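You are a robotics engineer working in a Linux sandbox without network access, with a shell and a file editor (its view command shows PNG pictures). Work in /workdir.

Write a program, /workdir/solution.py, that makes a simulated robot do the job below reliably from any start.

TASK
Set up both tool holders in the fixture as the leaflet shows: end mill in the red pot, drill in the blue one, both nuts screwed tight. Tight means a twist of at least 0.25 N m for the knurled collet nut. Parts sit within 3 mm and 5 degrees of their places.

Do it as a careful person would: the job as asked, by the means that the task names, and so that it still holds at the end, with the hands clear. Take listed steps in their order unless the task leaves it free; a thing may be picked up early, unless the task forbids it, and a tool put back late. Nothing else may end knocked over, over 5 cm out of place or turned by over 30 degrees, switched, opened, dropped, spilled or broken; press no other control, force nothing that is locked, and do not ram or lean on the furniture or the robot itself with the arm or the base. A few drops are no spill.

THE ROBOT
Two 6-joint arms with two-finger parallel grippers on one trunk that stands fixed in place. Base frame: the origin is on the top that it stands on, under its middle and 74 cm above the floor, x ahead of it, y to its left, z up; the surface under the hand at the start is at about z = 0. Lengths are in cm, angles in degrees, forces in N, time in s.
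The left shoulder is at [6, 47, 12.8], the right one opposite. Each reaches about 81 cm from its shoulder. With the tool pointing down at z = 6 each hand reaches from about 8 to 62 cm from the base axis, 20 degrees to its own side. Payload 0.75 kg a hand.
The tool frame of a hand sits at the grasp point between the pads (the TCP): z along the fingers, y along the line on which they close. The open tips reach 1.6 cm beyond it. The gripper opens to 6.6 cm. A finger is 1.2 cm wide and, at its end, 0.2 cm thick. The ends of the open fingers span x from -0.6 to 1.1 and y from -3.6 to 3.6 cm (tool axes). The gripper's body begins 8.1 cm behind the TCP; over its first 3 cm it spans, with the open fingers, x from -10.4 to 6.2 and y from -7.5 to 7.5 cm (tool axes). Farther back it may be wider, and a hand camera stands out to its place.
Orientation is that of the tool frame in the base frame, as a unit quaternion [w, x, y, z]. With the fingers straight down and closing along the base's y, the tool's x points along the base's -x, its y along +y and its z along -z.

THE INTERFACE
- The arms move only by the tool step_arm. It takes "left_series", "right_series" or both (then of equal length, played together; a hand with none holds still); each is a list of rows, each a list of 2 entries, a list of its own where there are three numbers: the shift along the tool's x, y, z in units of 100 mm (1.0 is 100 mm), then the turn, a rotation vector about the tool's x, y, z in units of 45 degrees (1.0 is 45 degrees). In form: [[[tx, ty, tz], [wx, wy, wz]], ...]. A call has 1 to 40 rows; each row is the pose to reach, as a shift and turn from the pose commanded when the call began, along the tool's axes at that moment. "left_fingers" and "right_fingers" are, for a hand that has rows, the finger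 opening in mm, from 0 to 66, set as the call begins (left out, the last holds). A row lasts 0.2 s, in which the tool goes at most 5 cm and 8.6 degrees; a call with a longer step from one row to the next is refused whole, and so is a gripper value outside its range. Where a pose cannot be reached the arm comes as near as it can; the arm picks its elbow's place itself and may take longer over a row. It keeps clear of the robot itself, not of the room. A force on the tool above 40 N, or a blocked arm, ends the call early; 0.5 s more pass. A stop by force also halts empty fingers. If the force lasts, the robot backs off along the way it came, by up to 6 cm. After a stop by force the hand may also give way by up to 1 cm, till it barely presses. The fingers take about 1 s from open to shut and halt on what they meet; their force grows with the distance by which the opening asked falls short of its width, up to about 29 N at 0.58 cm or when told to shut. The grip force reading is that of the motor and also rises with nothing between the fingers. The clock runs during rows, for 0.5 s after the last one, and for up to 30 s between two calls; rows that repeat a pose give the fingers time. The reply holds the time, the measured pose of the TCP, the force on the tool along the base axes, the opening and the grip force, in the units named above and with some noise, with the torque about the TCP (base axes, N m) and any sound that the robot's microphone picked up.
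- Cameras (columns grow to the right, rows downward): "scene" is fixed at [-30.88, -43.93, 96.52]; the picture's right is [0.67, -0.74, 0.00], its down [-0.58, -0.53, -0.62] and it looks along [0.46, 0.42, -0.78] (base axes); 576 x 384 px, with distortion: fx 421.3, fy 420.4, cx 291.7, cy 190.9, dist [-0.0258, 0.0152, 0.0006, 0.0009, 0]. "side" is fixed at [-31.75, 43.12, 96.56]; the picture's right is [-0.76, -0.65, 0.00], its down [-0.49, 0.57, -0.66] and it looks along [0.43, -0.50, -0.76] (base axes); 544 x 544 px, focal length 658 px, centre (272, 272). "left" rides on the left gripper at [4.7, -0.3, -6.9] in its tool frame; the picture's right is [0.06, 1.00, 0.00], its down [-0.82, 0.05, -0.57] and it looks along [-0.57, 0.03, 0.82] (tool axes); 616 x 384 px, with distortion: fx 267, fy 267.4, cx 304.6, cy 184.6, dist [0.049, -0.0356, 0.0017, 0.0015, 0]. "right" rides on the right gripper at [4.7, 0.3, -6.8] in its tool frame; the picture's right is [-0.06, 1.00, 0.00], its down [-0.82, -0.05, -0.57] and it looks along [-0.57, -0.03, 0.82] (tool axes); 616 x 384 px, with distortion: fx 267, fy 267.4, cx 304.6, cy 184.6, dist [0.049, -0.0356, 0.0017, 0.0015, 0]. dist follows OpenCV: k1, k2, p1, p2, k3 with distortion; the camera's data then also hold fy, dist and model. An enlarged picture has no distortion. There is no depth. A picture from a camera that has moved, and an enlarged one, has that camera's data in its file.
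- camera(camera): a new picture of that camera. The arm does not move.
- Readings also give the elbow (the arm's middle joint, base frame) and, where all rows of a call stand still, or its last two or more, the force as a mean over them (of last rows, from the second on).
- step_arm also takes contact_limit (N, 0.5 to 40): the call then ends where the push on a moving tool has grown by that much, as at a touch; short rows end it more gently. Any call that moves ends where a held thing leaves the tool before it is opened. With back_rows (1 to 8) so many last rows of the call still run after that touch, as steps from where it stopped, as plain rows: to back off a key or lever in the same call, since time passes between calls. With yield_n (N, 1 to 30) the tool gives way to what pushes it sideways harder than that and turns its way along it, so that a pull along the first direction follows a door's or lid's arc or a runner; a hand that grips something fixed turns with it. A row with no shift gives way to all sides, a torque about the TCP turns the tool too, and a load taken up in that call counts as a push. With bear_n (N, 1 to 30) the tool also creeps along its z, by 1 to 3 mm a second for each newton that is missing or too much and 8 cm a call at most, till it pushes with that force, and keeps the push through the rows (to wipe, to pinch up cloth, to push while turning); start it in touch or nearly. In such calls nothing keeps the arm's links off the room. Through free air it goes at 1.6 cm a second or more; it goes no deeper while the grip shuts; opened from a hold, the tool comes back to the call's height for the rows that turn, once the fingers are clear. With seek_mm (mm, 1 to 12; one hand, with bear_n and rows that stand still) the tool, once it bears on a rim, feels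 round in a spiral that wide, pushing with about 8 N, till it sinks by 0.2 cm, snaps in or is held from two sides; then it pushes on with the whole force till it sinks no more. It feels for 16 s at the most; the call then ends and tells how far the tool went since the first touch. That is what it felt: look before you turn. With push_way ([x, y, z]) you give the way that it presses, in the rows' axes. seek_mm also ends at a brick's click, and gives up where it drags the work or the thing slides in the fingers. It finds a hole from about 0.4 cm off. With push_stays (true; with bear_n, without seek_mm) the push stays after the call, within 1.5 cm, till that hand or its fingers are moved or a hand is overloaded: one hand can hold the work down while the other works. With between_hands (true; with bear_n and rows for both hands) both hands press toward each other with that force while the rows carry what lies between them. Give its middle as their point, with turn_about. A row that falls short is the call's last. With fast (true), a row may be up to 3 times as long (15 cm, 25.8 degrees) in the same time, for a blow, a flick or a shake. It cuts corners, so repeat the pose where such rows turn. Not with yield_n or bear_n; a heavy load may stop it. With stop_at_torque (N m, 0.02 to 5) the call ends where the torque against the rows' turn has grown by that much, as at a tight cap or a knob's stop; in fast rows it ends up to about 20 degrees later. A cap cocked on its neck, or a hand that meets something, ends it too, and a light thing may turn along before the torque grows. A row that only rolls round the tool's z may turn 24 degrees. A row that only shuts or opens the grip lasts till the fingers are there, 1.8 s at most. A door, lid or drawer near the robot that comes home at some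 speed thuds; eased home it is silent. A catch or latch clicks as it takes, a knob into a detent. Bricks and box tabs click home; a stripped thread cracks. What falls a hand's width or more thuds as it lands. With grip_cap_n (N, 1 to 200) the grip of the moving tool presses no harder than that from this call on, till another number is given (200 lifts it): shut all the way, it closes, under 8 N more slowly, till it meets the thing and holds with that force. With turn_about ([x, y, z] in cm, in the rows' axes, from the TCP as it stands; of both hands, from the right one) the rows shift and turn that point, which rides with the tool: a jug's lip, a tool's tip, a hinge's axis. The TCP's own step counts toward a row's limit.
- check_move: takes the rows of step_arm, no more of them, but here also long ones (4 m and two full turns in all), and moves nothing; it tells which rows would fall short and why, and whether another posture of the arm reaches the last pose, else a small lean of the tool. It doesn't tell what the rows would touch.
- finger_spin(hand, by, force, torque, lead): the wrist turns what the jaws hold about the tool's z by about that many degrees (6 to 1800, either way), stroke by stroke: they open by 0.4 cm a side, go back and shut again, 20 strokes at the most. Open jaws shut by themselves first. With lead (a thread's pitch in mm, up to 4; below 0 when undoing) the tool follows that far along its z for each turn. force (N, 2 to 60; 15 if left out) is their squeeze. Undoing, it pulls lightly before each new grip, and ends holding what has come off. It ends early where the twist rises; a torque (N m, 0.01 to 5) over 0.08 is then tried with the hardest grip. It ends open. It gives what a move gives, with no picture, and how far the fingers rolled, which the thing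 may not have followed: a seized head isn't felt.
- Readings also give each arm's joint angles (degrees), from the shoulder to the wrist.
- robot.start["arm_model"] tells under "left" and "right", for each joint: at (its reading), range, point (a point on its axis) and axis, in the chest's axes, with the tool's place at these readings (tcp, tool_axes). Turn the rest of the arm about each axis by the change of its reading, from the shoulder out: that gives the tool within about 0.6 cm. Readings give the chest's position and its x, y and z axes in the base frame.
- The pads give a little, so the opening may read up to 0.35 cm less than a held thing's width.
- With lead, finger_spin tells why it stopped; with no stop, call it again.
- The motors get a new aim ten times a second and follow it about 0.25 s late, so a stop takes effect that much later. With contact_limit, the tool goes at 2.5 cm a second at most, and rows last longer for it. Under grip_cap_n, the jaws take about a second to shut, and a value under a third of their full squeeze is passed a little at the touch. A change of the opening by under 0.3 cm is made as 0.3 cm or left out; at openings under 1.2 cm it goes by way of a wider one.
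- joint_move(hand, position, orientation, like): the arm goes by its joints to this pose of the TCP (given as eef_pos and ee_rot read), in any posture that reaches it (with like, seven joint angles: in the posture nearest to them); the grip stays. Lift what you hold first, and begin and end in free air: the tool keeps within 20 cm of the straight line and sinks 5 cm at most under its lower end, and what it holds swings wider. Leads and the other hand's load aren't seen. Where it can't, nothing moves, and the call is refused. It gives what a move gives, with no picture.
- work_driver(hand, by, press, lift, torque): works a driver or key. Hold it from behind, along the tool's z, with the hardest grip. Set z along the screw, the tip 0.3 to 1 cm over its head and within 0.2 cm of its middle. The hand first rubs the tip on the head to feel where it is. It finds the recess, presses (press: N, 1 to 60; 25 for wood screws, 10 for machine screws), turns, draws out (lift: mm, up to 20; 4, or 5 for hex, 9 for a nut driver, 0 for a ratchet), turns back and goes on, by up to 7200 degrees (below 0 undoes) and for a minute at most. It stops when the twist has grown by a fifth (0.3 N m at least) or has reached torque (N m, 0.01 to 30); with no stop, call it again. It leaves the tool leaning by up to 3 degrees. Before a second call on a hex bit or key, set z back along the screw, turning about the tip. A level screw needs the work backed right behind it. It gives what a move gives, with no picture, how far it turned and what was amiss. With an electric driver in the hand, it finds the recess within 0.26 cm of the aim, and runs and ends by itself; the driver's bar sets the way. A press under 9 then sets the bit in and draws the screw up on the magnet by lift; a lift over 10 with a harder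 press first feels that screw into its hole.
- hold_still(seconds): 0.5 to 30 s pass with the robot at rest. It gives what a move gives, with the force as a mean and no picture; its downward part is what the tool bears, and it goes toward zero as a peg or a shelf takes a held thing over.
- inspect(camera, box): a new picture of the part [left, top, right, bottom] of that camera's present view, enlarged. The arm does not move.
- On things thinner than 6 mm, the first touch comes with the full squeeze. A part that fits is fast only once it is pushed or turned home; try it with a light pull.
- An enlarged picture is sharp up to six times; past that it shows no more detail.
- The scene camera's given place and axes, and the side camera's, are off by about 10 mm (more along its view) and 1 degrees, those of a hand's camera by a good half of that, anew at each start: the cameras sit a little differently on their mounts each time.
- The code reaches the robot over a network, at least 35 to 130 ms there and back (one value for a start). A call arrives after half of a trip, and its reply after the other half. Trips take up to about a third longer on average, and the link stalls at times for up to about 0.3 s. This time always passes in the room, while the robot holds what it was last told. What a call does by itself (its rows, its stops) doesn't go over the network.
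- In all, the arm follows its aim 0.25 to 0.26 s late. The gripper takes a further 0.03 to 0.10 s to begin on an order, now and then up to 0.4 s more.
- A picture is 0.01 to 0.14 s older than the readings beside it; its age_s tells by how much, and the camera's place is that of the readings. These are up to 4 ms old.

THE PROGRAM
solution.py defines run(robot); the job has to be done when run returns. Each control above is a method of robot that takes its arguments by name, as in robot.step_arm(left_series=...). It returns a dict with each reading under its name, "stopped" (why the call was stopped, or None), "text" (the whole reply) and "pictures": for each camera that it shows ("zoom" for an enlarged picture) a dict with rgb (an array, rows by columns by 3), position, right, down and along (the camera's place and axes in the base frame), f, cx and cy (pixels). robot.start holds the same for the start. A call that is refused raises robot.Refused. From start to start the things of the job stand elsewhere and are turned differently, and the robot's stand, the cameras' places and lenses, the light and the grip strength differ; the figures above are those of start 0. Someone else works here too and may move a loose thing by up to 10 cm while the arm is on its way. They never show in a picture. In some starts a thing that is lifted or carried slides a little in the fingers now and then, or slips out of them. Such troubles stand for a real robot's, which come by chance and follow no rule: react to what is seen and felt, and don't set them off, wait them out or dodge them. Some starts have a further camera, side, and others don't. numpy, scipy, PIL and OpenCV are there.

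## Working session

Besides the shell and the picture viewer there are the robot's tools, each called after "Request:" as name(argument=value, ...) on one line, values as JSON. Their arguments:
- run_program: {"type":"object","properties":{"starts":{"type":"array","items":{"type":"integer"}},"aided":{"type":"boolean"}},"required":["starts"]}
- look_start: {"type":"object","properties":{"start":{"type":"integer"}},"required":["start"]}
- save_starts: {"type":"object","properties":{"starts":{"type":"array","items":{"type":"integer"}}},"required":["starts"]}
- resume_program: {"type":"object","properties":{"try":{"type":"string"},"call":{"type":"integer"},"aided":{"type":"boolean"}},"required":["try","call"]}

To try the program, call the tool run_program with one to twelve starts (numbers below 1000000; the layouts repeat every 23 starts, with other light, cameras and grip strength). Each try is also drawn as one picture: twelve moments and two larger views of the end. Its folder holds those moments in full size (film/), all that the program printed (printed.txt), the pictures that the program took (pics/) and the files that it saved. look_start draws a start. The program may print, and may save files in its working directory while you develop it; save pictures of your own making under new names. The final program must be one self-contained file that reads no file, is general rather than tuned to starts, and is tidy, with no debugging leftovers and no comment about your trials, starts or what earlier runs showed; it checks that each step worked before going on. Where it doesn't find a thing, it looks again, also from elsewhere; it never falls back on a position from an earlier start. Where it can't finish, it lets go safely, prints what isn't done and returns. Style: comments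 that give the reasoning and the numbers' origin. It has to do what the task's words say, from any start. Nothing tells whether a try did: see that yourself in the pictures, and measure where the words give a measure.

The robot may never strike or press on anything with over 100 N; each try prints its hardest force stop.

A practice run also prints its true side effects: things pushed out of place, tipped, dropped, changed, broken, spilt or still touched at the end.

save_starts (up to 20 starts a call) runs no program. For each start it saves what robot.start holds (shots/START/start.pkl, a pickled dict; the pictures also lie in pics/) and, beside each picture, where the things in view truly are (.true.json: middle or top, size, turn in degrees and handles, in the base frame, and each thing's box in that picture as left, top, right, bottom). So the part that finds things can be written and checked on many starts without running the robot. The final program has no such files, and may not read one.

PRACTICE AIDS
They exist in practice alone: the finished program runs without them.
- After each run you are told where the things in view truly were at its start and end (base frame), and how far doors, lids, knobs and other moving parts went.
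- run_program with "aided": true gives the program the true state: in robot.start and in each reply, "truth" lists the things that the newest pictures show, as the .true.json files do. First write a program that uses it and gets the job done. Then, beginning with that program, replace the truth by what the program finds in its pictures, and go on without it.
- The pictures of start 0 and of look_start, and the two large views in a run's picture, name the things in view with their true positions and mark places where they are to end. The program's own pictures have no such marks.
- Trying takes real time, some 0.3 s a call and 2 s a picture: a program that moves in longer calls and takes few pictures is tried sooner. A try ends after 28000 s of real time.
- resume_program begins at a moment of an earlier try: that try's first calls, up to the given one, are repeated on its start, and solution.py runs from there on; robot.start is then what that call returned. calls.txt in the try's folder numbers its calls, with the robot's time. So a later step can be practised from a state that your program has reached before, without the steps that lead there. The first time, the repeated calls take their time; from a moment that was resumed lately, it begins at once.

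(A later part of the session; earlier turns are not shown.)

```bash
cd /workdir; cat src/50_bench*
```

```text
# ---------------------------------------------------------------------------------------------
# The bench: what is known of it, getting about over it, and finding things on it.
# ---------------------------------------------------------------------------------------------

class Stuck(Exception):
    """A step could not be done this time."""


class Unseen(Stuck):
    """There is no place to take a picture from."""


class Unanchored(Stuck):
    """A picture that should show the fixture does not."""


class Lost(Stuck):
    """A thing was looked for all over the bench in vain."""


def area(xs, ys, step):
    return grid(np.arange(*xs, step), np.arange(*ys, step))


# How far a guess may be off (shift, turn): for what stands flat, and for what may lean or lie.
FLAT = np.diag([1, 1, 0.02, 0.002, 0.002, 0.12])
LOOSE = np.diag([0.6, 0.6, 0.5, 0.15, 0.15, 0.15])
SMALL = np.diag([0.4, 0.4, 0.2, 0.05, 0.05, 0.15])

# To find a thing: its solid, the paint that tells it from others, its rests (on the table, on the
# board, in the board's holes or in the stand), the spots to try first, and how coarse these are.
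Kind = namedtuple('Kind', 'solid mark rests home spread')
LEFT_SIDE, RIGHT_SIDE = area((-10, 42), (-2, 44), 1.0), area((-2, 36), (-42, -8), 0.5)
TABLE_TOP = area((-21, 57), (-64, 57), 0.5)
KINDS = {
    'leaflet': Kind(LEAFLET, 'paper', resting(LEAFLET, [13.3], yaws=36), area((32, 54), (-28, 16), 2), FLAT),
    'board': Kind(BOARD, 'cream', resting(BOARD, [1.18], yaws=24)[:12], area((0, 36), (-42, -8), 1.5), FLAT),
    'stand': Kind(STAND, 'cream', resting(STAND, [4.41], yaws=24)[:12], area((-4, 38), (0, 38), 1.5), FLAT),
}
for colour, coat in (('blue', 'gold'), ('red', 'violet')):
    collet, cutter = COLLETS[colour], CUTTERS[colour]
    KINDS[colour, 'holder'] = Kind(HOLDER, None, np.concatenate(
        [resting(HOLDER, [6.45, 8]), resting(HOLDER, [2.2], [78, 90], 24)]), LEFT_SIDE, LOOSE)
    KINDS[colour, 'collet'] = Kind(collet, colour, np.concatenate(
        [resting(collet, [1.7, 2.5, 3.8]), resting(collet, [1.15, 3.25], [83], 12)]), RIGHT_SIDE, SMALL)
    KINDS[colour, 'cutter'] = Kind(cutter, coat, np.concatenate(
        [resting(cutter, [4.9]), resting(cutter, [0.5, 2.6], [90], 24)]), RIGHT_SIDE, SMALL)
    KINDS[colour, 'nut'] = Kind(NUT, 'black', resting(NUT, [1.2, 3.3]), RIGHT_SIDE, SMALL)

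# Until it is found, the leaflet may be anywhere at the back. Parts may be moved at any time, so
# the hands travel above a standing holder's height on the left and a cutter's on the right.
UNSEEN_LEAFLET = Thing(Solid([block('other', (28, 58), (-42, 28), (0, 27.5))]))
LITTER = [Thing(Solid([block('other', (-14, 42), ys, (-20, top))]))
          for ys, top in (((-4, 44), 13.5), ((-44, 0), 9))]


def tool_attitude(arm, point, tilt=0.0, lean=0.0, roll=0.0):
    """The tool pointing down over a point, tilted outward, leant sideways and rolled."""
    bearing = heading(point - arm.shoulder[:3, 3])
    return spin(Z, bearing) @ spin(Y, np.pi - tilt) @ spin(X, lean) @ spin(Z, roll)


def effort(a, b):
    """Roughly the seconds that a move from the joints a to b takes."""
    return (np.abs(b - a) * (3.0, 3.0, 2.5, 1.6, 1.6, 1.6)).max(-1)


def duration(path):
    return effort(path[:-1], path[1:]).sum()


def join_trees(trees, clear):
    """Grow two lists of paths, each from one end of a move, toward random postures till they meet."""
    ends = np.array([tree[0][0] for tree in trees])
    low = np.maximum(ends.min(0) - np.array([20, 25, 40, 40, 40, 60]) * DEG, LOWEST)
    high = np.minimum(ends.max(0) + np.array([20, 25, 40, 40, 40, 60]) * DEG, HIGHEST)
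    low[4] = max(low[4], 15 * DEG)

    def nearest(tree, q):
        return tree[effort(np.array([path[-1] for path in tree]), q).argmin()]

    for turn in range(600):
        target = RNG.uniform(low, high)
        branch = nearest(trees[turn % 2], target)
        q = branch[-1] + (target - branch[-1]) * min(1, 0.7 / effort(branch[-1], target))
        if clear(branch[-1], q):
            trees[turn % 2].append(branch + [q])
            a, b = (nearest(tree, q) for tree in trees)
            if clear(a[-1], b[-1]):
                return np.array(a + b[::-1])
    return None


def shortened(path, clear):
    """The path with random corners cut."""
    for _ in range(30):
        i, j = np.sort(RNG.integers(len(path) - 1, size=2))
        a, b = (path[k] + RNG.choice([0, 0.5, 1]) * (path[k + 1] - path[k]) for k in (i, j))
        cut = np.vstack([path[:i + 1], a, b, path[j + 1:]])
        if duration(cut) < duration(path) - 0.05 and clear(a, b):
            path = cut[np.r_[True, effort(cut[:-1], cut[1:]) > 1e-9]]
    return path


def at_rest(name, T):
    """A small part that is nearly upright is exactly so, on the table, in the board or on it."""
    if name[1] not in BOARD_PLACES or T[2, 2] < np.cos(12 * DEG):
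        return T
    middle, floors = place(T, KINDS[name].solid.middle), np.array([0, 0.8, 2.08])
    floor = floors[np.abs(floors - T[2, 3]).argmin()]
    return pose((middle[0], middle[1], floor)) if abs(floor - T[2, 3]) < 0.5 else T


def turns_of(solid):
    """The turns about its own axis at which a part looks different."""
    return spin(Z, np.arange(0, 180, 7.5 if solid is HOLDER else 180) * DEG)


class Bench:
    """things are the places of all that is found, views the pictures that still hold good,
    and held is the name of what is in a hand, with its pose in the tool's frame."""

    def __init__(self, robot):
        self.left, self.right = Arm(robot, 'left'), Arm(robot, 'right')
        self.things, self.views, self.held, self.active = {}, [], {}, self.left

    def known(self, *but):
        return [thing for name, thing in self.things.items() if name not in but] + ROOM

    def obstacles(self, *but):
        return self.known(*but, *self.held) + ([] if 'leaflet' in self.things else [UNSEEN_LEAFLET])

    def cargo(self):
        """Small balls all over what is held, in the tool's frame."""
        for name, grip in self.held.items():
            return balls(place(grip, KINDS[name].solid.skin), 0.3)
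        return None

    # -- getting about ------------------------------------------------------------------------

    def route(self, arm, goal, margin=2.0):
        """Joint waypoints to the goal that keep the margin, or None.

        The margin allows for the sag and lag of a moving arm. Over an end that is itself nearer
        to something, the path need only not come nearer still."""
        ends = np.array([arm.q, goal])
        tools = arm.tool_at(ends, arm.load)
        rules = [(things, cargo, slope, arm.clearance(ends, things, carried=cargo) - 0.3)
                 for things, cargo, slope in ((LITTER, None, 1.0), (self.obstacles(), self.cargo(), 0.15))]

        def clear(a, b):
            qs = np.linspace(a, b, 3 + int(effort(a, b) / 0.1))
            away = np.linalg.norm(arm.tool_at(qs, arm.load)[:, None, :2, 3] - tools[:, :2, 3], axis=2)
            return all((arm.clearance(qs[k::3], things, carried=cargo)
                        >= np.minimum(margin, (gaps + slope * away[k::3]).min(1))).all()
                       for k in range(3) for things, cargo, slope, gaps in rules)

        # Mostly it is enough to rise at the one end and come down at the other.
        trees = []
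        for end, tool in zip(ends, tools):
            rises = arm.solve(pose(np.outer((3, 6, 10, 15, 20), Z)) @ tool)
            trees.append([[end]] + [[end, q] for q in rises if np.isfinite(q).all() and clear(end, q)])
        paths = [np.array(a + b[::-1]) for a, b in product(*trees)]
        for path, (a, b) in sorted(zip(paths, product(*trees)), key=lambda item: duration(item[0])):
            if clear(a[-1], b[-1]):
                return path[1:]
        path = join_trees(trees, clear)
        return None if path is None else shortened(path, clear)[1:]

    def move(self, arm, path, speed, **options):
        if path is None or not np.isfinite(path).all():
            raise Stuck(f'no clear way for the {arm.side} arm')
        if not arm.follow(path, speed, **options):
            raise Stuck(f'the {arm.side} arm was stopped ({arm.reply["stopped"] or "out of reach"})')

    def travel(self, arm, goal, speed=20.0, **options):
        path = self.route(arm, goal)
        self.move(arm, self.route(arm, goal, margin=1.0) if path is None else path, speed, **options)

    def park(self, arm):
        """High at the arm's own side, where it is in nobody's way."""
        goal = np.array([-5 * arm.sign, 0, 75, 0, 105, 0]) * DEG
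        if effort(arm.q, goal) > 0.2:
            self.travel(arm, goal)

    def use(self, arm):
        """Only one arm is over the bench at a time."""
        self.park(self.left if arm is self.right else self.right)
        self.active = arm
        return arm

    def arm_for(self, point):
        """The arm on that point's side. The middle of the bench is as good for either."""
        return self.use(self.active if abs(point[1] + 3) < 11 else self.left if point[1] > 0 else self.right)

    # -- looking ------------------------------------------------------------------------------

    def sees(self, view, camera, points, but=()):
        """Which points a hand's camera at this pose would show, its fingers as in the view."""
        seen = view.shows(place(inverse(camera), points))
        for thing in self.known(*but, *self.held):
            seen[seen] = ~thing.hides(camera[:3, 3], points[seen])
        return seen

    def look_at(self, arm, points, distance, earlier=(), but=(), slant=0.0):
        """Take a picture of the points, as near and as slanted as asked if there is room for that."""
        for scale, least in ((1, slant), (1.25, slant / 2), (1.6, 0)):
            for q in self.viewpoints(arm, points, distance * scale, earlier, but, least):
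                path = self.route(arm, q)
                if path is not None:
                    self.move(arm, path, 20, opening=None if self.held else WIDE_OPEN)
                    return self.look(arm)
        raise Unseen(f'no place for the {arm.side} hand to look from')

    def viewpoints(self, arm, points, distance, earlier, but, slant):
        """The best few postures in which the camera shows the points, and from another side than
        in the earlier views. slant is the least angle of the line of sight from the vertical."""
        need, before = np.ones(len(points)), []
        for view in earlier:
            rays = points - view.eye
            seen = self.sees(view, view.T, points, but) & (np.linalg.norm(rays, axis=1) < 1.6 * distance)
            need = need * np.where(seen, 0.45, 1)
            before.append((seen, rays))
        count = 800
        aims = points[RNG.choice(len(points), count, p=need / need.sum())]
        aims = (aims + np.average(points, 0, need)) / 2
        attitudes = RNG.uniform(-1, 1, (3, count)) * [[50], [35], [140]] * DEG
        cameras = tool_attitude(arm, aims, *attitudes) @ arm.mount
        # The upper middle of the picture, 15 degrees off the camera's axis, is clear of the fingers.
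        sight = rotate(cameras, [(0, -0.26, 0.97)])[:, 0]
        cameras[:, :3, 3] = aims - sight * distance * RNG.uniform(0.9, 1.35, (count, 1))
        qs = arm.solve(cameras @ inverse(arm.mount))
        slants = angle_between(sight, -Z)
        good = np.flatnonzero(np.isfinite(qs[:, 0]) & (slants >= slant) & (slants < 60 * DEG))
        if len(good):
            good = good[arm.clearance(qs[good], self.obstacles() + LITTER, WIDE_OPEN, self.cargo()) > 2.0][:80]
        merit = np.zeros(len(good))
        for i, k in enumerate(good):
            rays = points - cameras[k, :3, 3]
            worth = need * self.sees(arm.first_view, cameras[k], points, but)
            worth *= np.minimum(1, 1.2 * distance / np.linalg.norm(rays, axis=1)) ** 2
            for seen, old in before:
                worth *= np.where(seen, np.minimum(1, 0.2 + angle_between(rays, old) / (35 * DEG)), 1)
            merit[i] = worth.sum() / (6 + effort(arm.q, qs[k]))
        return qs[good[np.argsort(-merit)[:min(3, (merit > 0).sum())]]]

    def look_over(self, arm, name, earlier=(), slant=0.0):
        """Take a close picture of a thing whose place is known."""
        thing = self.things[name]
        axis = np.outer(np.linspace(0, thing.solid.high[2], 30), Z)
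        points = place(thing.T, np.vstack([some(thing.solid.creases[:, :3], 100), axis]))
        points = points[np.min([other.gap(points) for other in self.known(name)], 0) > 0.1]
        return self.look_at(arm, some(points, 40), 18 + thing.solid.radius, earlier, [name], slant)

    def look(self, arm):
        """Take a picture; where it shows the fixture, that sharpens the arm's calibration."""
        view = arm.look()
        for name, grip in self.held.items():
            self.things[name].T = view.tool @ grip
        fit = self.sight_fixture(view)
        view.anchored = fit is not None
        if view.anchored:
            flat = pose(place(fit.T, 6 * Z) * (1, 1, 0), heading(fit.T[:3, 0]) * Z)
            fixture = self.things.setdefault('fixture', Thing(FIXTURE, flat))
            # The fixture stands loose. An arm is true to 2 mm after eight sightings; so if the
            # plate's ends are seen farther off than that, it is the fixture that has moved.
            off = np.linalg.norm(place(flat - fixture.T, np.outer((-10, 10), X)), axis=1).max()
            if len(arm.sightings) >= 4 and off > max(0.35, 2.35 - len(arm.sightings) / 4):
                self.shift_fixture(flat)
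            arm.add_sighting(view, fit)
            # Once other things are placed by it, the fixture's place is no longer open to change.
            free = len(self.things) == 1
            arms = [one for one in (self.left, self.right) if one.sightings] if free else [arm]
            calibrate(arms, fixture, free)
            view.place()
        self.views = self.views[-13:] + [view]
        return view

    def with_fixture_at(self, T):
        """The things as they would be if the fixture had gone to T with all that is in its pots."""
        things, before = dict(self.things), self.things['fixture'].T
        for name, thing in self.things.items():
            if (np.abs(place(inverse(before), thing.middle)[:2]) < (7.6, 3.1)).all() and name not in self.held:
                things[name] = Thing(thing.solid, T @ inverse(before) @ thing.T)
        return things

    def shift_fixture(self, T):
        """Move the fixture to T, and rewrite the sightings as if it had always been there."""
        change = inverse(self.things['fixture'].T) @ T
        for arm in (self.left, self.right):
            arm.sightings = [(q, load, seen @ change, spread) for q, load, seen, spread in arm.sightings]
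        for name, thing in self.with_fixture_at(T).items():
            self.things[name].T = thing.T

    def sight_fixture(self, view):
        """The fixture's fit in a view, or None. It is sought where it was, near there, and all over."""
        def fit_at(T, *how):
            things = self.with_fixture_at(T) if self.things else {}
            return Fit(FIXTURE, T, [view], [thing for name, thing in things.items() if name != 'fixture'] + ROOM, *how)

        last, calibrated = self.things.get('fixture'), len(view.arm.sightings) >= 3
        if calibrated:
            fit = fit_at(last.T, LOOSE / 3)
            if fit.count < 60 or fit.support > 0.62:
                return fit if fit.count >= 60 else None
            view.expect([TABLE] + self.known('fixture'))
            fit = fit_at(polish(FIXTURE, last.T[None], [view], FLAT / 2)[0], LOOSE / 3)
            if fit.count >= 80 and fit.support > 0.68:
                return fit
        # An uncalibrated hand may point 10 degrees off: 7 cm sideways and 3 cm in height at the table.
        view.expect([TABLE] + ROOM + [self.things[name] for name in self.held])
        rests = resting(FIXTURE, FIXTURE.middle[2] + np.array([0] if calibrated else [-3, 0, 3]), yaws=20)
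        if last is not None:
            rests = rests[angle_between(rests[:, :3, 0], last.T[:3, 0]) < 45 * DEG]
        found = search(FIXTURE, rests, area((0, 34), (-26, 16), 1.5), [view], LOOSE * 1.5)
        fits = [fit_at(T, LOOSE * 2, (8, 6, 4, 3, 2, 2)) for T in found]
        # True fits score 1.3 to 1.8 in edges and colours together, chance fits under 1.1.
        scores = [(fit.support + view.rate(FIXTURE, fit.T[None])[0]) * (fit.count > 250 and fit.support > 0.62)
                  for fit in fits]
        return fits[np.argmax(scores)] if max(scores, default=0) > 1.25 else None

    def look_at_fixture(self, arm, earlier):
        if 'fixture' in self.things:
            points = place(self.things['fixture'].T, some(FIXTURE.creases[:, :3], 50))
        else:
            points = np.insert(area((6, 28), (-16, 6), 4), 2, 4, axis=1)
        return self.look_at(arm, points, 32, earlier, ['fixture'], 15 * DEG)

    def get_bearings(self, arm):
        """Find the camera's mount and the fixture, and calibrate the arm on four sightings."""
        mounted, views = arm.find_mount(arm.first_view), []
        for _ in range(10):
            views.append(self.look_at_fixture(arm, views))
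            if not mounted:
                arm.sightings.clear()
                mounted = arm.find_mount(views[-1])
            if len(arm.sightings) >= 4:
                return
        raise Stuck(f'the {arm.side} hand cannot make out its fingers and the fixture')

    # -- finding ------------------------------------------------------------------------------

    def candidates(self, name, views, last, spots):
        """Poses for a thing, the likeliest first: near its last one, at its places on the board,
        and only then at any of the spots."""
        solid, _, rests, _, spread = KINDS[name]
        guesses = [] if last is None else [last.T]
        if name[1] in BOARD_PLACES and 'board' in self.things:
            guesses += list(self.things['board'].T @ pose(BOARD_PLACES[name[1]]))
        polished = [polish(solid, T[None], views, spread * 0.6) for T in guesses]
        yield from (T for T, score in sorted(polished, key=lambda item: -item[1]) if score > 0)
        yield from search(solid, rests, spots, views, spread, 4)

    def spot(self, name, spots, last=None, doubted=()):
        """Search the views for a thing. Its pose and True if two near views from different sides
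        show it; else the pose that is most worth a closer look, or None, and False."""
        solid, mark, _, _, spread = KINDS[name]
        views, others, hopes = self.views, self.known(name), [(0, None)]
        for view in views:
            view.place()
            view.expect([TABLE] + others)
        for T in self.candidates(name, views, last, spots) if views else ():
            middle = place(T, solid.middle)
            if any(twin.solid is solid and np.linalg.norm(middle - twin.middle) < 2.5 for twin in others):
                continue
            scores, poses = map(np.array, zip(*[view.witness(solid, T) for view in views]))
            # The right part agrees by 0.4 or more in a near view, a wrong one by -0.4 or less.
            share = agreement(solid, poses, views, mark)
            # From beyond 35 cm a small part is only a dozen pixels wide.
            rays = np.array([view.eye for view in views]) - middle
            votes = np.flatnonzero((scores > 0.25) & (np.linalg.norm(rays, axis=1) < 32 + 2 * solid.radius))
            if share > 0.1 and len(votes) > 1 and angle_between(rays[votes, None], rays[votes]).max() > 25 * DEG:
                # A holder that is taken end for end still has up to 0.45 of its edges supported.
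                supports = [Fit(solid, poses[k], [views[k]], others, spread / 2).support for k in votes]
                if np.mean(supports) > (0.55 if solid is HOLDER else 0.42):
                    return at_rest(name, Fit(solid, T, [views[k] for k in votes], others, spread / 2).T), True
            doubts = sum(np.linalg.norm(middle - point) < 1.5 for point in doubted)
            if share > -0.3 and scores.max() > 0.25 and doubts < 4:
                hopes.append(((scores.max() + share + 0.3) / (1 + doubts / 2), T))
        return max(hopes, key=lambda hope: hope[0])[1], False

    def find(self, name):
        """Look about till a thing is found: round where it last was, then on its own side of the
        bench, then all over. Where it seems to be gets a closer look, four at most for one place."""
        kind, last, doubted = KINDS[name], self.things.pop(name, None), []
        regions = [kind.home] * 6
        if last is not None:
            regions = [TABLE_TOP[np.linalg.norm(TABLE_TOP - last.middle[:2], axis=1) < 16]] * 3 + regions[3:]
        if not isinstance(name, str):
            left, front = TABLE_TOP[:, 1] > 0, TABLE_TOP[:, 0] > 15
            regions += [TABLE_TOP[part] for part in (left & front, left & ~front, ~left & ~front, ~left & front)
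                        for _ in range(3)]
        for region in regions:
            points = np.insert(some(region, 120), 2, 2, axis=1)
            for glance in range(4):
                T, sure = self.spot(name, region, last, doubted)
                if sure:
                    self.things[name] = Thing(kind.solid, T)
                    return
                if T is None or glance == 3:
                    break
                doubted.append(place(T, kind.solid.middle))
                self.glance(place(T, some(kind.solid.creases[:, :3], 120)), 18 + kind.solid.radius, 25 * DEG)
            self.glance(points, 32, 0)
        raise Lost(f'the {describe(name)} is not to be seen')

    def glance(self, points, distance, slant):
        """Look at the points from a new side, if a hand can get to see them at all."""
        with suppress(Unseen):
            self.look_at(self.arm_for(points.mean(0)), points, distance, self.views, slant=slant)


def describe(name):
    if isinstance(name, str):
        return name
    colour, part = name
    return {'red': 'end mill', 'blue': 'drill'}[colour] if part == 'cutter' else f'{part} for the {colour} pot'
```

```bash
cd /workdir; cat src/60_hands*
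```

```text
# ---------------------------------------------------------------------------------------------
# Taking parts up, carrying them and putting them down.
# ---------------------------------------------------------------------------------------------

# A way to hold a part: the height on it, its width there, how far the fingertips go past that
# point, how much less it is liked than the best way, and where across the pads it lies. Their
# middle is 0.35 cm beside the wrist's axis; a nut has to be on that axis to be spun.
# A holder is held by its flange, at its centre of mass: elsewhere its weight turns it in the pads.
Hold = namedtuple('Hold', 'height width depth cost aside', defaults=[0.35])
HOLDS = {(colour, part): holds for colour, shank in (('red', 1.2), ('blue', 0.8)) for part, holds in (
    ('holder', [Hold(8.2, 4.6, 1.0, 0), Hold(8.2, 4.6, 0.6, 1)]),
    ('collet', [Hold(2.75, 2.53, 0.5, 0)]),
    ('cutter', [Hold(3.5, shank, 0.8, 0), Hold(3.5, shank, 0.1, 1)]),
    ('nut', [Hold(1.4, 4.12, 0.9, 0, aside=0.0)]))}
# These only serve to move a part into the open.
SPARE_HOLDS = {'holder': [Hold(5.95, 2.95, 1.2, 3), Hold(6.1, 3.0, 0.7, 4), Hold(5.5, 2.8, 0.7, 5),
                          Hold(10.3, 3.2, 0.8, 6)]}
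MASSES = {'holder': 0.45, 'collet': 0.05, 'cutter': 0.05, 'nut': 0.1}  # kg, from steel's density
HOVER = 7.0  # From this far off, the fingertips clear every part by 3 cm and the camera sees it.

# The way in, as heights of a part's foot over the table: clear of all that is in the pot, just
# over its own hole, well into that hole, and where it is let go; and how exactly it is lined up.
Way = namedtuple('Way', 'over near entered home tolerance')
WAYS_IN = {'holder': Way(11.2, 11.2, 7.0, 2.9, 0.25), 'collet': Way(16.2, 15.4, 13.4, 12.7, 0.1),
           'cutter': Way(17.8, 16.5, 14.7, 13.8, 0.07), 'nut': Way(21.0, 15.5, 14.5, 14.5, 0.05)}

Grasp = namedtuple('Grasp', 'arm hold grip opening')


def pad(hold):
    """The point in the tool's frame where the pads meet the part."""
    return np.array([hold.aside, 0, 1.6 - hold.depth])


def grip_for(hold, slant, turn=0.0):
    """A part's pose in the tool's frame, pinched across its axis. At slant 0 the fingers come
    from its top end, at 90 degrees from the side; turn is about its own axis."""
    return pose(pad(hold)) @ spin(Y, slant - np.pi) @ spin(Z, turn) @ pose(-hold.height * Z)


def about(point, turn):
    return pose(point) @ turn @ pose(-point)


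class Hands(Bench):
    """grasp says how the part in the hand was taken. failures counts what has gone wrong with the
    present part, and misses how often since it was taken."""
    grasp, failures, misses = None, 0, 0

    def over_pot(self, name, z):
        """The pose of a part on its pot's axis, with its lower end at the height z."""
        return self.things['fixture'].T @ pose((POT_X[name[0]], 0, z))

    # -- planning -----------------------------------------------------------------------------

    def posture(self, arm, name, hold, grip):
        """Joints that hold a part upright over its pot, from which it can go straight down into
        it, with their cost. The part may face any way. None and inf if there are none."""
        top, bottom = WAYS_IN[name[1]].over, WAYS_IN[name[1]].home
        tools = self.over_pot(name, 0) @ spin(Z, np.arange(0, 360, 5) * DEG) @ inverse(grip)
        # The first is a centimetre too high, to have some reach in hand for corrections.
        beyond, high, near, low = (arm.solve(pose(z * Z) @ tools) for z in (top + 1, top, bottom + 0.7, bottom))
        swing = np.abs(high - low).max(1)
        good = np.flatnonzero(np.isfinite(beyond + near).all(1) & (swing < 40 * DEG))
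        if not len(good):
            return None, np.inf
        gaps = arm.clearance(near[good], self.obstacles(name), hold.width + 1.0)
        # Bent wrists and elbows are the more exact, and roll joints should not be near their ends.
        cost = (0.5 * np.abs(high[good][:, [3, 5]]).sum(1) + 2 * swing[good] - 2 * np.minimum(gaps, 1.5)
                - 2 * np.minimum(high[good][:, [2, 4]], 1).sum(1) + np.where(gaps < 0.5, np.inf, 7))
        return (high[good[cost.argmin()]], cost.min()) if np.isfinite(cost.min()) else (None, np.inf)

    def grasps(self, arm, name, T, holds, slants):
        """The clear ways to pinch a part at T, best first. slants gives each slant's cost."""
        part, others = Thing(KINDS[name].solid, T), self.obstacles(name)
        turn, slant = grid(np.arange(0, 360, 6) * DEG, list(slants)).T
        options = []
        for hold in holds:
            grips = grip_for(hold, slant, turn)
            tools = T @ inverse(grips)
            # Steep fingers are safest, and those that close level lift nothing as they shut.
            cost = (hold.cost + np.tile(list(slants.values()), 60) + np.abs(arm.solve(tools)[:, 5]) / 3
                    + angle_between(tools[:, :3, 2], -Z) / (25 * DEG) + np.abs(tools[:, 2, 1]) * 4)
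            for spare, extra in ((2.0, 0), (1.2, 0.6), (0.6, 1.5)):
                options += [(cost[k] + extra, min(hold.width + spare, WIDE_OPEN), hold, grips[k])
                            for k in np.flatnonzero((tools[:, 2, 2] < -0.5) & np.isfinite(cost))]
        options.sort(key=lambda option: option[0])
        for first in range(0, len(options), 600):
            batch, found = options[first:first + 600], []
            for opening, hold in {option[1:3] for option in batch}:
                costs, grips = map(np.array, zip(*[(o[0], o[3]) for o in batch if o[1:3] == (opening, hold)]))
                low, near, high = (arm.solve(T @ inverse(grips) @ pose(-back * Z)) for back in (0, 0.8, HOVER))
                room = arm.clearance(near, others, opening)
                clear = (room > 0.2) & (np.abs(high - low).max(1) < 40 * DEG)
                for qs, things, gape, least in ((low, [], opening, min(0.12 * hold.width, 0.4)),
                                                (low, others, opening, 0.1), (high, others, opening, 1.2),
                                                (low, [part], hold.width + 0.3, 0.1)):
                    if clear.any():
                        clear[clear] = arm.clearance(qs[clear], things, gape) > least
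                costs += 4 * np.maximum(1 - room, 0)
                found += [(costs[k], Grasp(arm, hold, grips[k], opening)) for k in np.flatnonzero(clear)]
            yield from (grasp for _, grasp in sorted(found, key=lambda item: item[0])[:20])

    def lift_path(self, grasp, name, T):
        """Joint waypoints that raise a part from T till it is 1.5 cm clear of everything, or None.
        Near the wall lamp or the end of its reach, the arm may have to tilt the hand as it rises."""
        arm, others, tool = grasp.arm, self.obstacles(name), T @ inverse(grasp.grip)
        rises = np.outer(np.arange(1, 16), Z)
        skin = place(pose(rises) @ T, KINDS[name].solid.creases[::3, :3])
        gaps = np.min([thing.gap(skin.reshape(-1, 3)).reshape(len(rises), -1).min(1) for thing in others], 0)
        rises = rises[:max(3, 1 + np.argmax(np.r_[gaps[:-1] > 1.5, True]))]
        point = place(tool, pad(grasp.hold))
        sideways = np.cross(Z, unit(point - arm.shoulder[:3, 3]))
        for tilt in (0, 15, -15) if gaps[1] > 0.5 else (0,):
            turns = spin(sideways, tilt * DEG * np.linspace(0, 1, len(rises)))
            qs = arm.solve(pose(rises) @ about(point, turns) @ tool)
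            if np.isfinite(qs).all() and np.abs(np.diff(qs, axis=0)).max() < 12 * DEG:
                if (arm.clearance(qs, others, grasp.hold.width) > np.minimum(0.1 * rises[:, 2], 1)).all():
                    return qs
        return None

    def choose(self, name, T, direct):
        """The best grasp of the nearer arm that has one, for a part at T, or None.

        The part keeps its slant in the hand, so with direct the hand must be able to take on that
        slant at the pot. Under 40 degrees a finger could sink into one of a holder's slots."""
        # After a failure, chance has a say, so that the same grasp is not tried over and over.
        holds = [hold._replace(cost=hold.cost + self.failures * RNG.random())
                 for hold in HOLDS[name] + ([] if direct else SPARE_HOLDS.get(name[1], []))]
        for arm in sorted((self.left, self.right), key=lambda arm: -arm.sign * T[1, 3]):
            slants = {}
            for slant in np.arange(-120, 121, 10) * DEG:
                cost = 0 if abs(slant) > 35 * DEG or name[1] != 'holder' else np.inf
                if direct and cost == 0:
                    cost = np.inf if abs(slant) > 75 * DEG else self.slant_cost(arm, name, slant)
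                if np.isfinite(cost):
                    slants[slant] = cost + self.failures * RNG.random()
            for grasp in self.grasps(arm, name, T, holds, slants) if slants else ():
                if self.lift_path(grasp, name, T) is not None:
                    return grasp
        return None

    def slant_cost(self, arm, name, slant):
        """How awkward a slant is at the pot. Near -33 degrees the camera sees a part end on."""
        hold = HOLDS[name][0]
        cost = self.posture(arm, name, hold, grip_for(hold, slant))[1] / 2 + abs(slant) / (25 * DEG)
        return cost + 3 * max(0, 1 - abs(slant + 33 * DEG) / (30 * DEG)) + (slant > 0 and name[1] == 'holder')

    # -- taking up ----------------------------------------------------------------------------

    def confirm(self, view, name):
        """Sharpen a part's pose from a near view. False if it is no longer there."""
        thing, others = self.things[name], self.known(name)
        view.expect([TABLE] + others)
        upright = thing.T[2, 2] > 0.9999
        spread = np.diag([0.25, 0.25] + ([0.03, 0.002, 0.002, 0.2] if upright else [0.08, 0.03, 0.03, 0.04]))
        guess, score = polish(thing.solid, thing.T @ turns_of(thing.solid), [view], spread)
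        fit = Fit(thing.solid, guess, [view], others, spread)
        there = fit.support > 0.4 and score > 0.2 and np.linalg.norm(fit.T[:3, 3] - thing.T[:3, 3]) < 1.0
        if there:
            thing.T = fit.T
        return there

    def take(self, grasp, name):
        """Go to just above a part, look once more, go down, shut the fingers and lift."""
        arm, hold, thing = self.use(grasp.arm), grasp.hold, self.things[name]
        self.grasp, before, tool = grasp, thing.T, thing.T @ inverse(grasp.grip)
        self.travel(arm, arm.solve(tool @ pose(-HOVER * Z)), opening=grasp.opening)
        view = self.look(arm)
        self.views.clear()
        if not self.confirm(view, name):
            raise Stuck(f'the {describe(name)} is no longer where it was')
        # The hand follows the part's axis, but not its turn about that axis, which does not matter.
        tool = pose(thing.T[:3, 3]) @ aligning(before[:3, 2], thing.T[:3, 2]) @ pose(-before[:3, 3]) @ tool
        near = tool @ pose(-(HOVER - 1) * Z)
        self.move(arm, np.vstack([arm.line(near), arm.line(tool @ pose(-0.2 * Z), near)]), 7, free=False)
        if arm.settle(pad(hold), place(tool, pad(hold)), 0.15) > 0.3:
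            raise Stuck(f'the fingers did not get down to the {describe(name)}')
        self.grip(grasp, name)
        path = self.lift_path(self.grasp, name, arm.tool @ self.held[name])
        self.move(arm, self.lift_path(grasp, name, before) if path is None else path, 8, free=False)
        self.measure(arm, name)

    def grip(self, grasp, name):
        """Shut the fingers on the part between them."""
        arm, hold, thing = grasp.arm, grasp.hold, self.things[name]
        arm.fingers(0)
        # The pads give by up to 0.35 cm, and across its slots a flange is 0.3 cm narrower.
        if not hold.width - 0.75 < arm.opening < 2 * thing.solid.high[1] + 0.25 or arm.opening < 0.3:
            raise Stuck(f'the fingers missed the {describe(name)}')
        # The pads centre the part and square it to themselves.
        grip = inverse(arm.tool) @ thing.T
        grip = about(pad(hold), aligning(grip[:3, 2], unit(grip[:3, 2] * (1, 0, 1)))) @ grip
        grip[1, 3] = 0
        self.held[name], self.grasp, self.misses = grip, grasp._replace(grip=grip), 0
        arm.carry(MASSES[name[1]])

    # -- in the hand --------------------------------------------------------------------------

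    def measure(self, arm, name):
        """See how the part sits in the fingers. It can only slide and swing between the pads, and
        mostly does neither; so the farther a pose is from the last one, the better it has to fit."""
        if arm.opening < 0.5 * self.grasp.hold.width:
            self.let_go(arm)
            raise Stuck(f'the {describe(name)} slipped out of the fingers')
        view, solid, others = self.look(arm), KINDS[name].solid, self.known(name)
        view.expect([TABLE] + others)
        grip, hinge = self.grasp.grip, pad(self.grasp.hold)
        across, along, swing = grid(np.linspace(-0.4, 0.4, 5), np.linspace(-1, 1, 21), np.arange(-90, 91, 3) * DEG).T
        slides = pose(np.outer(along, Z) + np.outer(across, np.cross(grip[1, :3], Z)))
        poses = view.tool @ about(hinge, spin(Y, swing)) @ grip @ slides
        doubt = across ** 2 + 0.05 * np.abs(along) + 0.2 * np.abs(swing)
        scores, guesses = 2 * view.rate(solid, poses, 6) - doubt, [(view.tool @ grip, -0.1)]
        for _ in range(4):
            k = scores.argmax()
            guesses.append((poses[k], doubt[k]))
            scores[(np.abs(swing - swing[k]) < 4 * DEG) & (np.abs(along - along[k]) < 0.15)] = -np.inf
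        play = np.array([0.1, 0.03, 0.1, 0.005, 1.5 * DEG, 0.005])
        fits = [Fit(solid, T, [view], others, freedom(solid, T, view.tool @ pose(hinge), play), (4, 3, 2, 2))
                for T, _ in guesses]
        # Three edge points in ten find some edge by chance.
        usual = np.mean([fit.count for fit in fits]) + 1
        best = np.argmax([fit.count * (fit.support - 0.3) / usual + view.rate(solid, fit.T[None], 3)[0] - doubt
                          for fit, (_, doubt) in zip(fits, guesses)])
        self.things[name].T, self.held[name] = fits[best].T, inverse(view.tool) @ fits[best].T
        if best > 0:
            self.grasp = self.grasp._replace(grip=self.held[name])
        return view

    def let_go(self, arm):
        """Open a little first, so that a round part comes to rest between the fingers."""
        self.held.clear()
        self.views.clear()
        arm.fingers(arm.opening + 0.35)
        arm.fingers(min(self.grasp.hold.width + 1.0, WIDE_OPEN))
        arm.carry(0.0)

    def line_up(self, arm, name, z, tolerance, aside=(0, 0, 0)):
        """By sight, bring the held part upright over its pot, its foot no lower than z."""
        for _ in range(4):
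            if not self.measure(arm, name).anchored:
                raise Unanchored('the fixture is not to be seen where it was')
            T = self.things[name].T
            foot = self.over_pot(name, max(z, T[2, 3]))[:3, 3] + aside
            if np.linalg.norm(T[:3, 3] - foot) < 0.5 and angle_between(T[:3, 2], Z) < 1.5 * DEG:
                break
            path = arm.line(pose(foot) @ aligning(T[:3, 2], Z) @ pose(-T[:3, 3]) @ arm.tool)
            if np.isfinite(path).all():
                self.move(arm, path, 5, free=False)
        if arm.settle(self.held[name][:3, 3], foot, tolerance, 0.05) > 2 * tolerance + 0.05:
            raise Stuck(f'the {describe(name)} cannot be lined up')

    def lower(self, arm, by, speed=5):
        """Go straight down (up, for less than 0). Returns how far short of that the hand stops."""
        goal = pose(-by * Z) @ arm.tool
        self.move(arm, arm.line(goal), speed, free=False)
        return arm.tool[2, 3] - goal[2, 3]

    def withdraw(self, arm, by=HOVER):
        """Back off along the fingers, as far as the arm reaches that way."""
        path = arm.line(arm.tool @ pose(-by * Z))
        self.move(arm, path[np.isfinite(path[:, 0])], 10, free=False)

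    def put_down(self, arm, name):
        """Set the held part on a free piece of table, so that it is easily taken up again.

        It goes down upright or lying, as it is nearer to being; a holder or a cutter always lying."""
        solid, grip = KINDS[name].solid, self.held[name]
        # A hand cannot lie flat on the table; a part that is in line with it is made to swing.
        slant = np.arctan2(-grip[0, 2], -grip[2, 2])
        if name[1] in ('holder', 'cutter') and abs(slant) < 35 * DEG:
            grip = about(pad(self.grasp.hold), spin(Y, np.copysign(65 * DEG, slant) - slant)) @ grip
        T = arm.tool @ grip
        upright = abs(T[2, 2]) > 0.7 and name[1] in ('collet', 'nut')
        axis = Z * np.sign(T[2, 2]) if upright else unit(T[:3, 2] * (1, 1, 0) - 0.01 * arm.tool[:3, 2] * (1, 1, 0))
        level = aligning(T[:3, 2], axis) @ pose(-T[:3, 3]) @ T
        level = pose((solid.middle[2] if upright else solid.high[1]) * Z) @ level @ pose(-solid.middle)
        spots, yaws = some(TABLE_TOP[(np.abs(TABLE_TOP - (20, 20 * arm.sign)) < (24, 22)).all(1)], 2500), RNG.random(2500)
        poses = pose(np.insert(spots, 2, 0, axis=1)) @ spin(Z, yaws * 2 * np.pi) @ level
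        others = self.obstacles()
        axis = place(poses, np.outer(np.linspace(0, solid.high[2], 5), Z)).reshape(-1, 3)
        room = np.min([thing.gap(axis).reshape(len(poses), -1).min(1) for thing in others], 0) - solid.high[1]
        # The hand's poses for putting it there, and for taking it up again at a slant of 60 degrees.
        tools = poses @ inverse(grip)
        lying = pose(poses[:, :3, 3]) @ spin(Z, heading(poses[:, :3, 2])) @ spin(Y, np.pi / 2)
        again = tools if upright else lying @ inverse(grip_for(HOLDS[name][0], -60 * DEG, np.pi))
        # Raised by 3 cm or more, the hand should have that much room all round.
        qs = arm.solve(np.stack([pose(HOVER * Z) @ tools, pose(3 * Z) @ tools, pose(3 * Z) @ again,
                                 again @ pose(-HOVER * Z), tools, again], 1))
        cost = effort(arm.q, qs[:, 0]) - np.minimum(room, 6) + np.where(np.isfinite(qs).all((1, 2)), 0, np.nan)
        for k in np.argsort(cost)[:np.isfinite(cost).sum()]:
            if room[k] > 2 and (arm.clearance(qs[k, :4], others, WIDE_OPEN) > 2.5).all():
                self.travel(arm, qs[k, 0], 15)
                self.measure(arm, name)
                self.set_down(arm, name, poses[k])
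                return
        raise Stuck(f'there is no room to put the {describe(name)} down')

    def set_down(self, arm, name, T):
        """Lower the held part till it lies as in T. If it has swung in the fingers, the end that
        touches the table first stays there while the hand goes on along an arc."""
        thing, point = self.things[name], place(arm.tool, pad(self.grasp.hold))
        skin = place(thing.T, thing.solid.creases[:, :3])
        lowest = skin[skin[:, 2].argmin()]
        lever, height = point - lowest, place(T, self.grasp.hold.height * Z)[2]
        # Aiming 0.4 cm too low sets it down with some 4 N; dropped, it would roll away.
        heights = np.linspace(max(lever[2], height), height - 0.4, 6)
        run = np.sqrt(np.maximum(lever @ lever - heights ** 2, 0)) - np.linalg.norm(lever[:2])
        shifts = np.outer(np.maximum(run, 0), unit(lever * (1, 1, 0))) + np.outer(heights - point[2], Z)
        self.move(arm, np.vstack([arm.line(pose(shifts[0]) @ arm.tool), arm.solve(pose(shifts) @ arm.tool)]), 6, free=False)
        thing.T = pose(shifts[-1] * (1, 1, 0)) @ T
        self.let_go(arm)
        self.withdraw(arm)

    def fetch(self, name):
        """Take a part so that it can be put in its place, if need be by way of the open table."""
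        for _ in range(3):
            grasp = self.choose(name, self.things[name].T, True)
            if grasp is not None:
                return self.take(grasp, name)
            grasp = self.choose(name, self.things[name].T, False)
            if grasp is None:
                break
            self.take(grasp, name)
            self.put_down(grasp.arm, name)
            self.find(name)
        raise Stuck(f'the fingers cannot get at the {describe(name)}')
```

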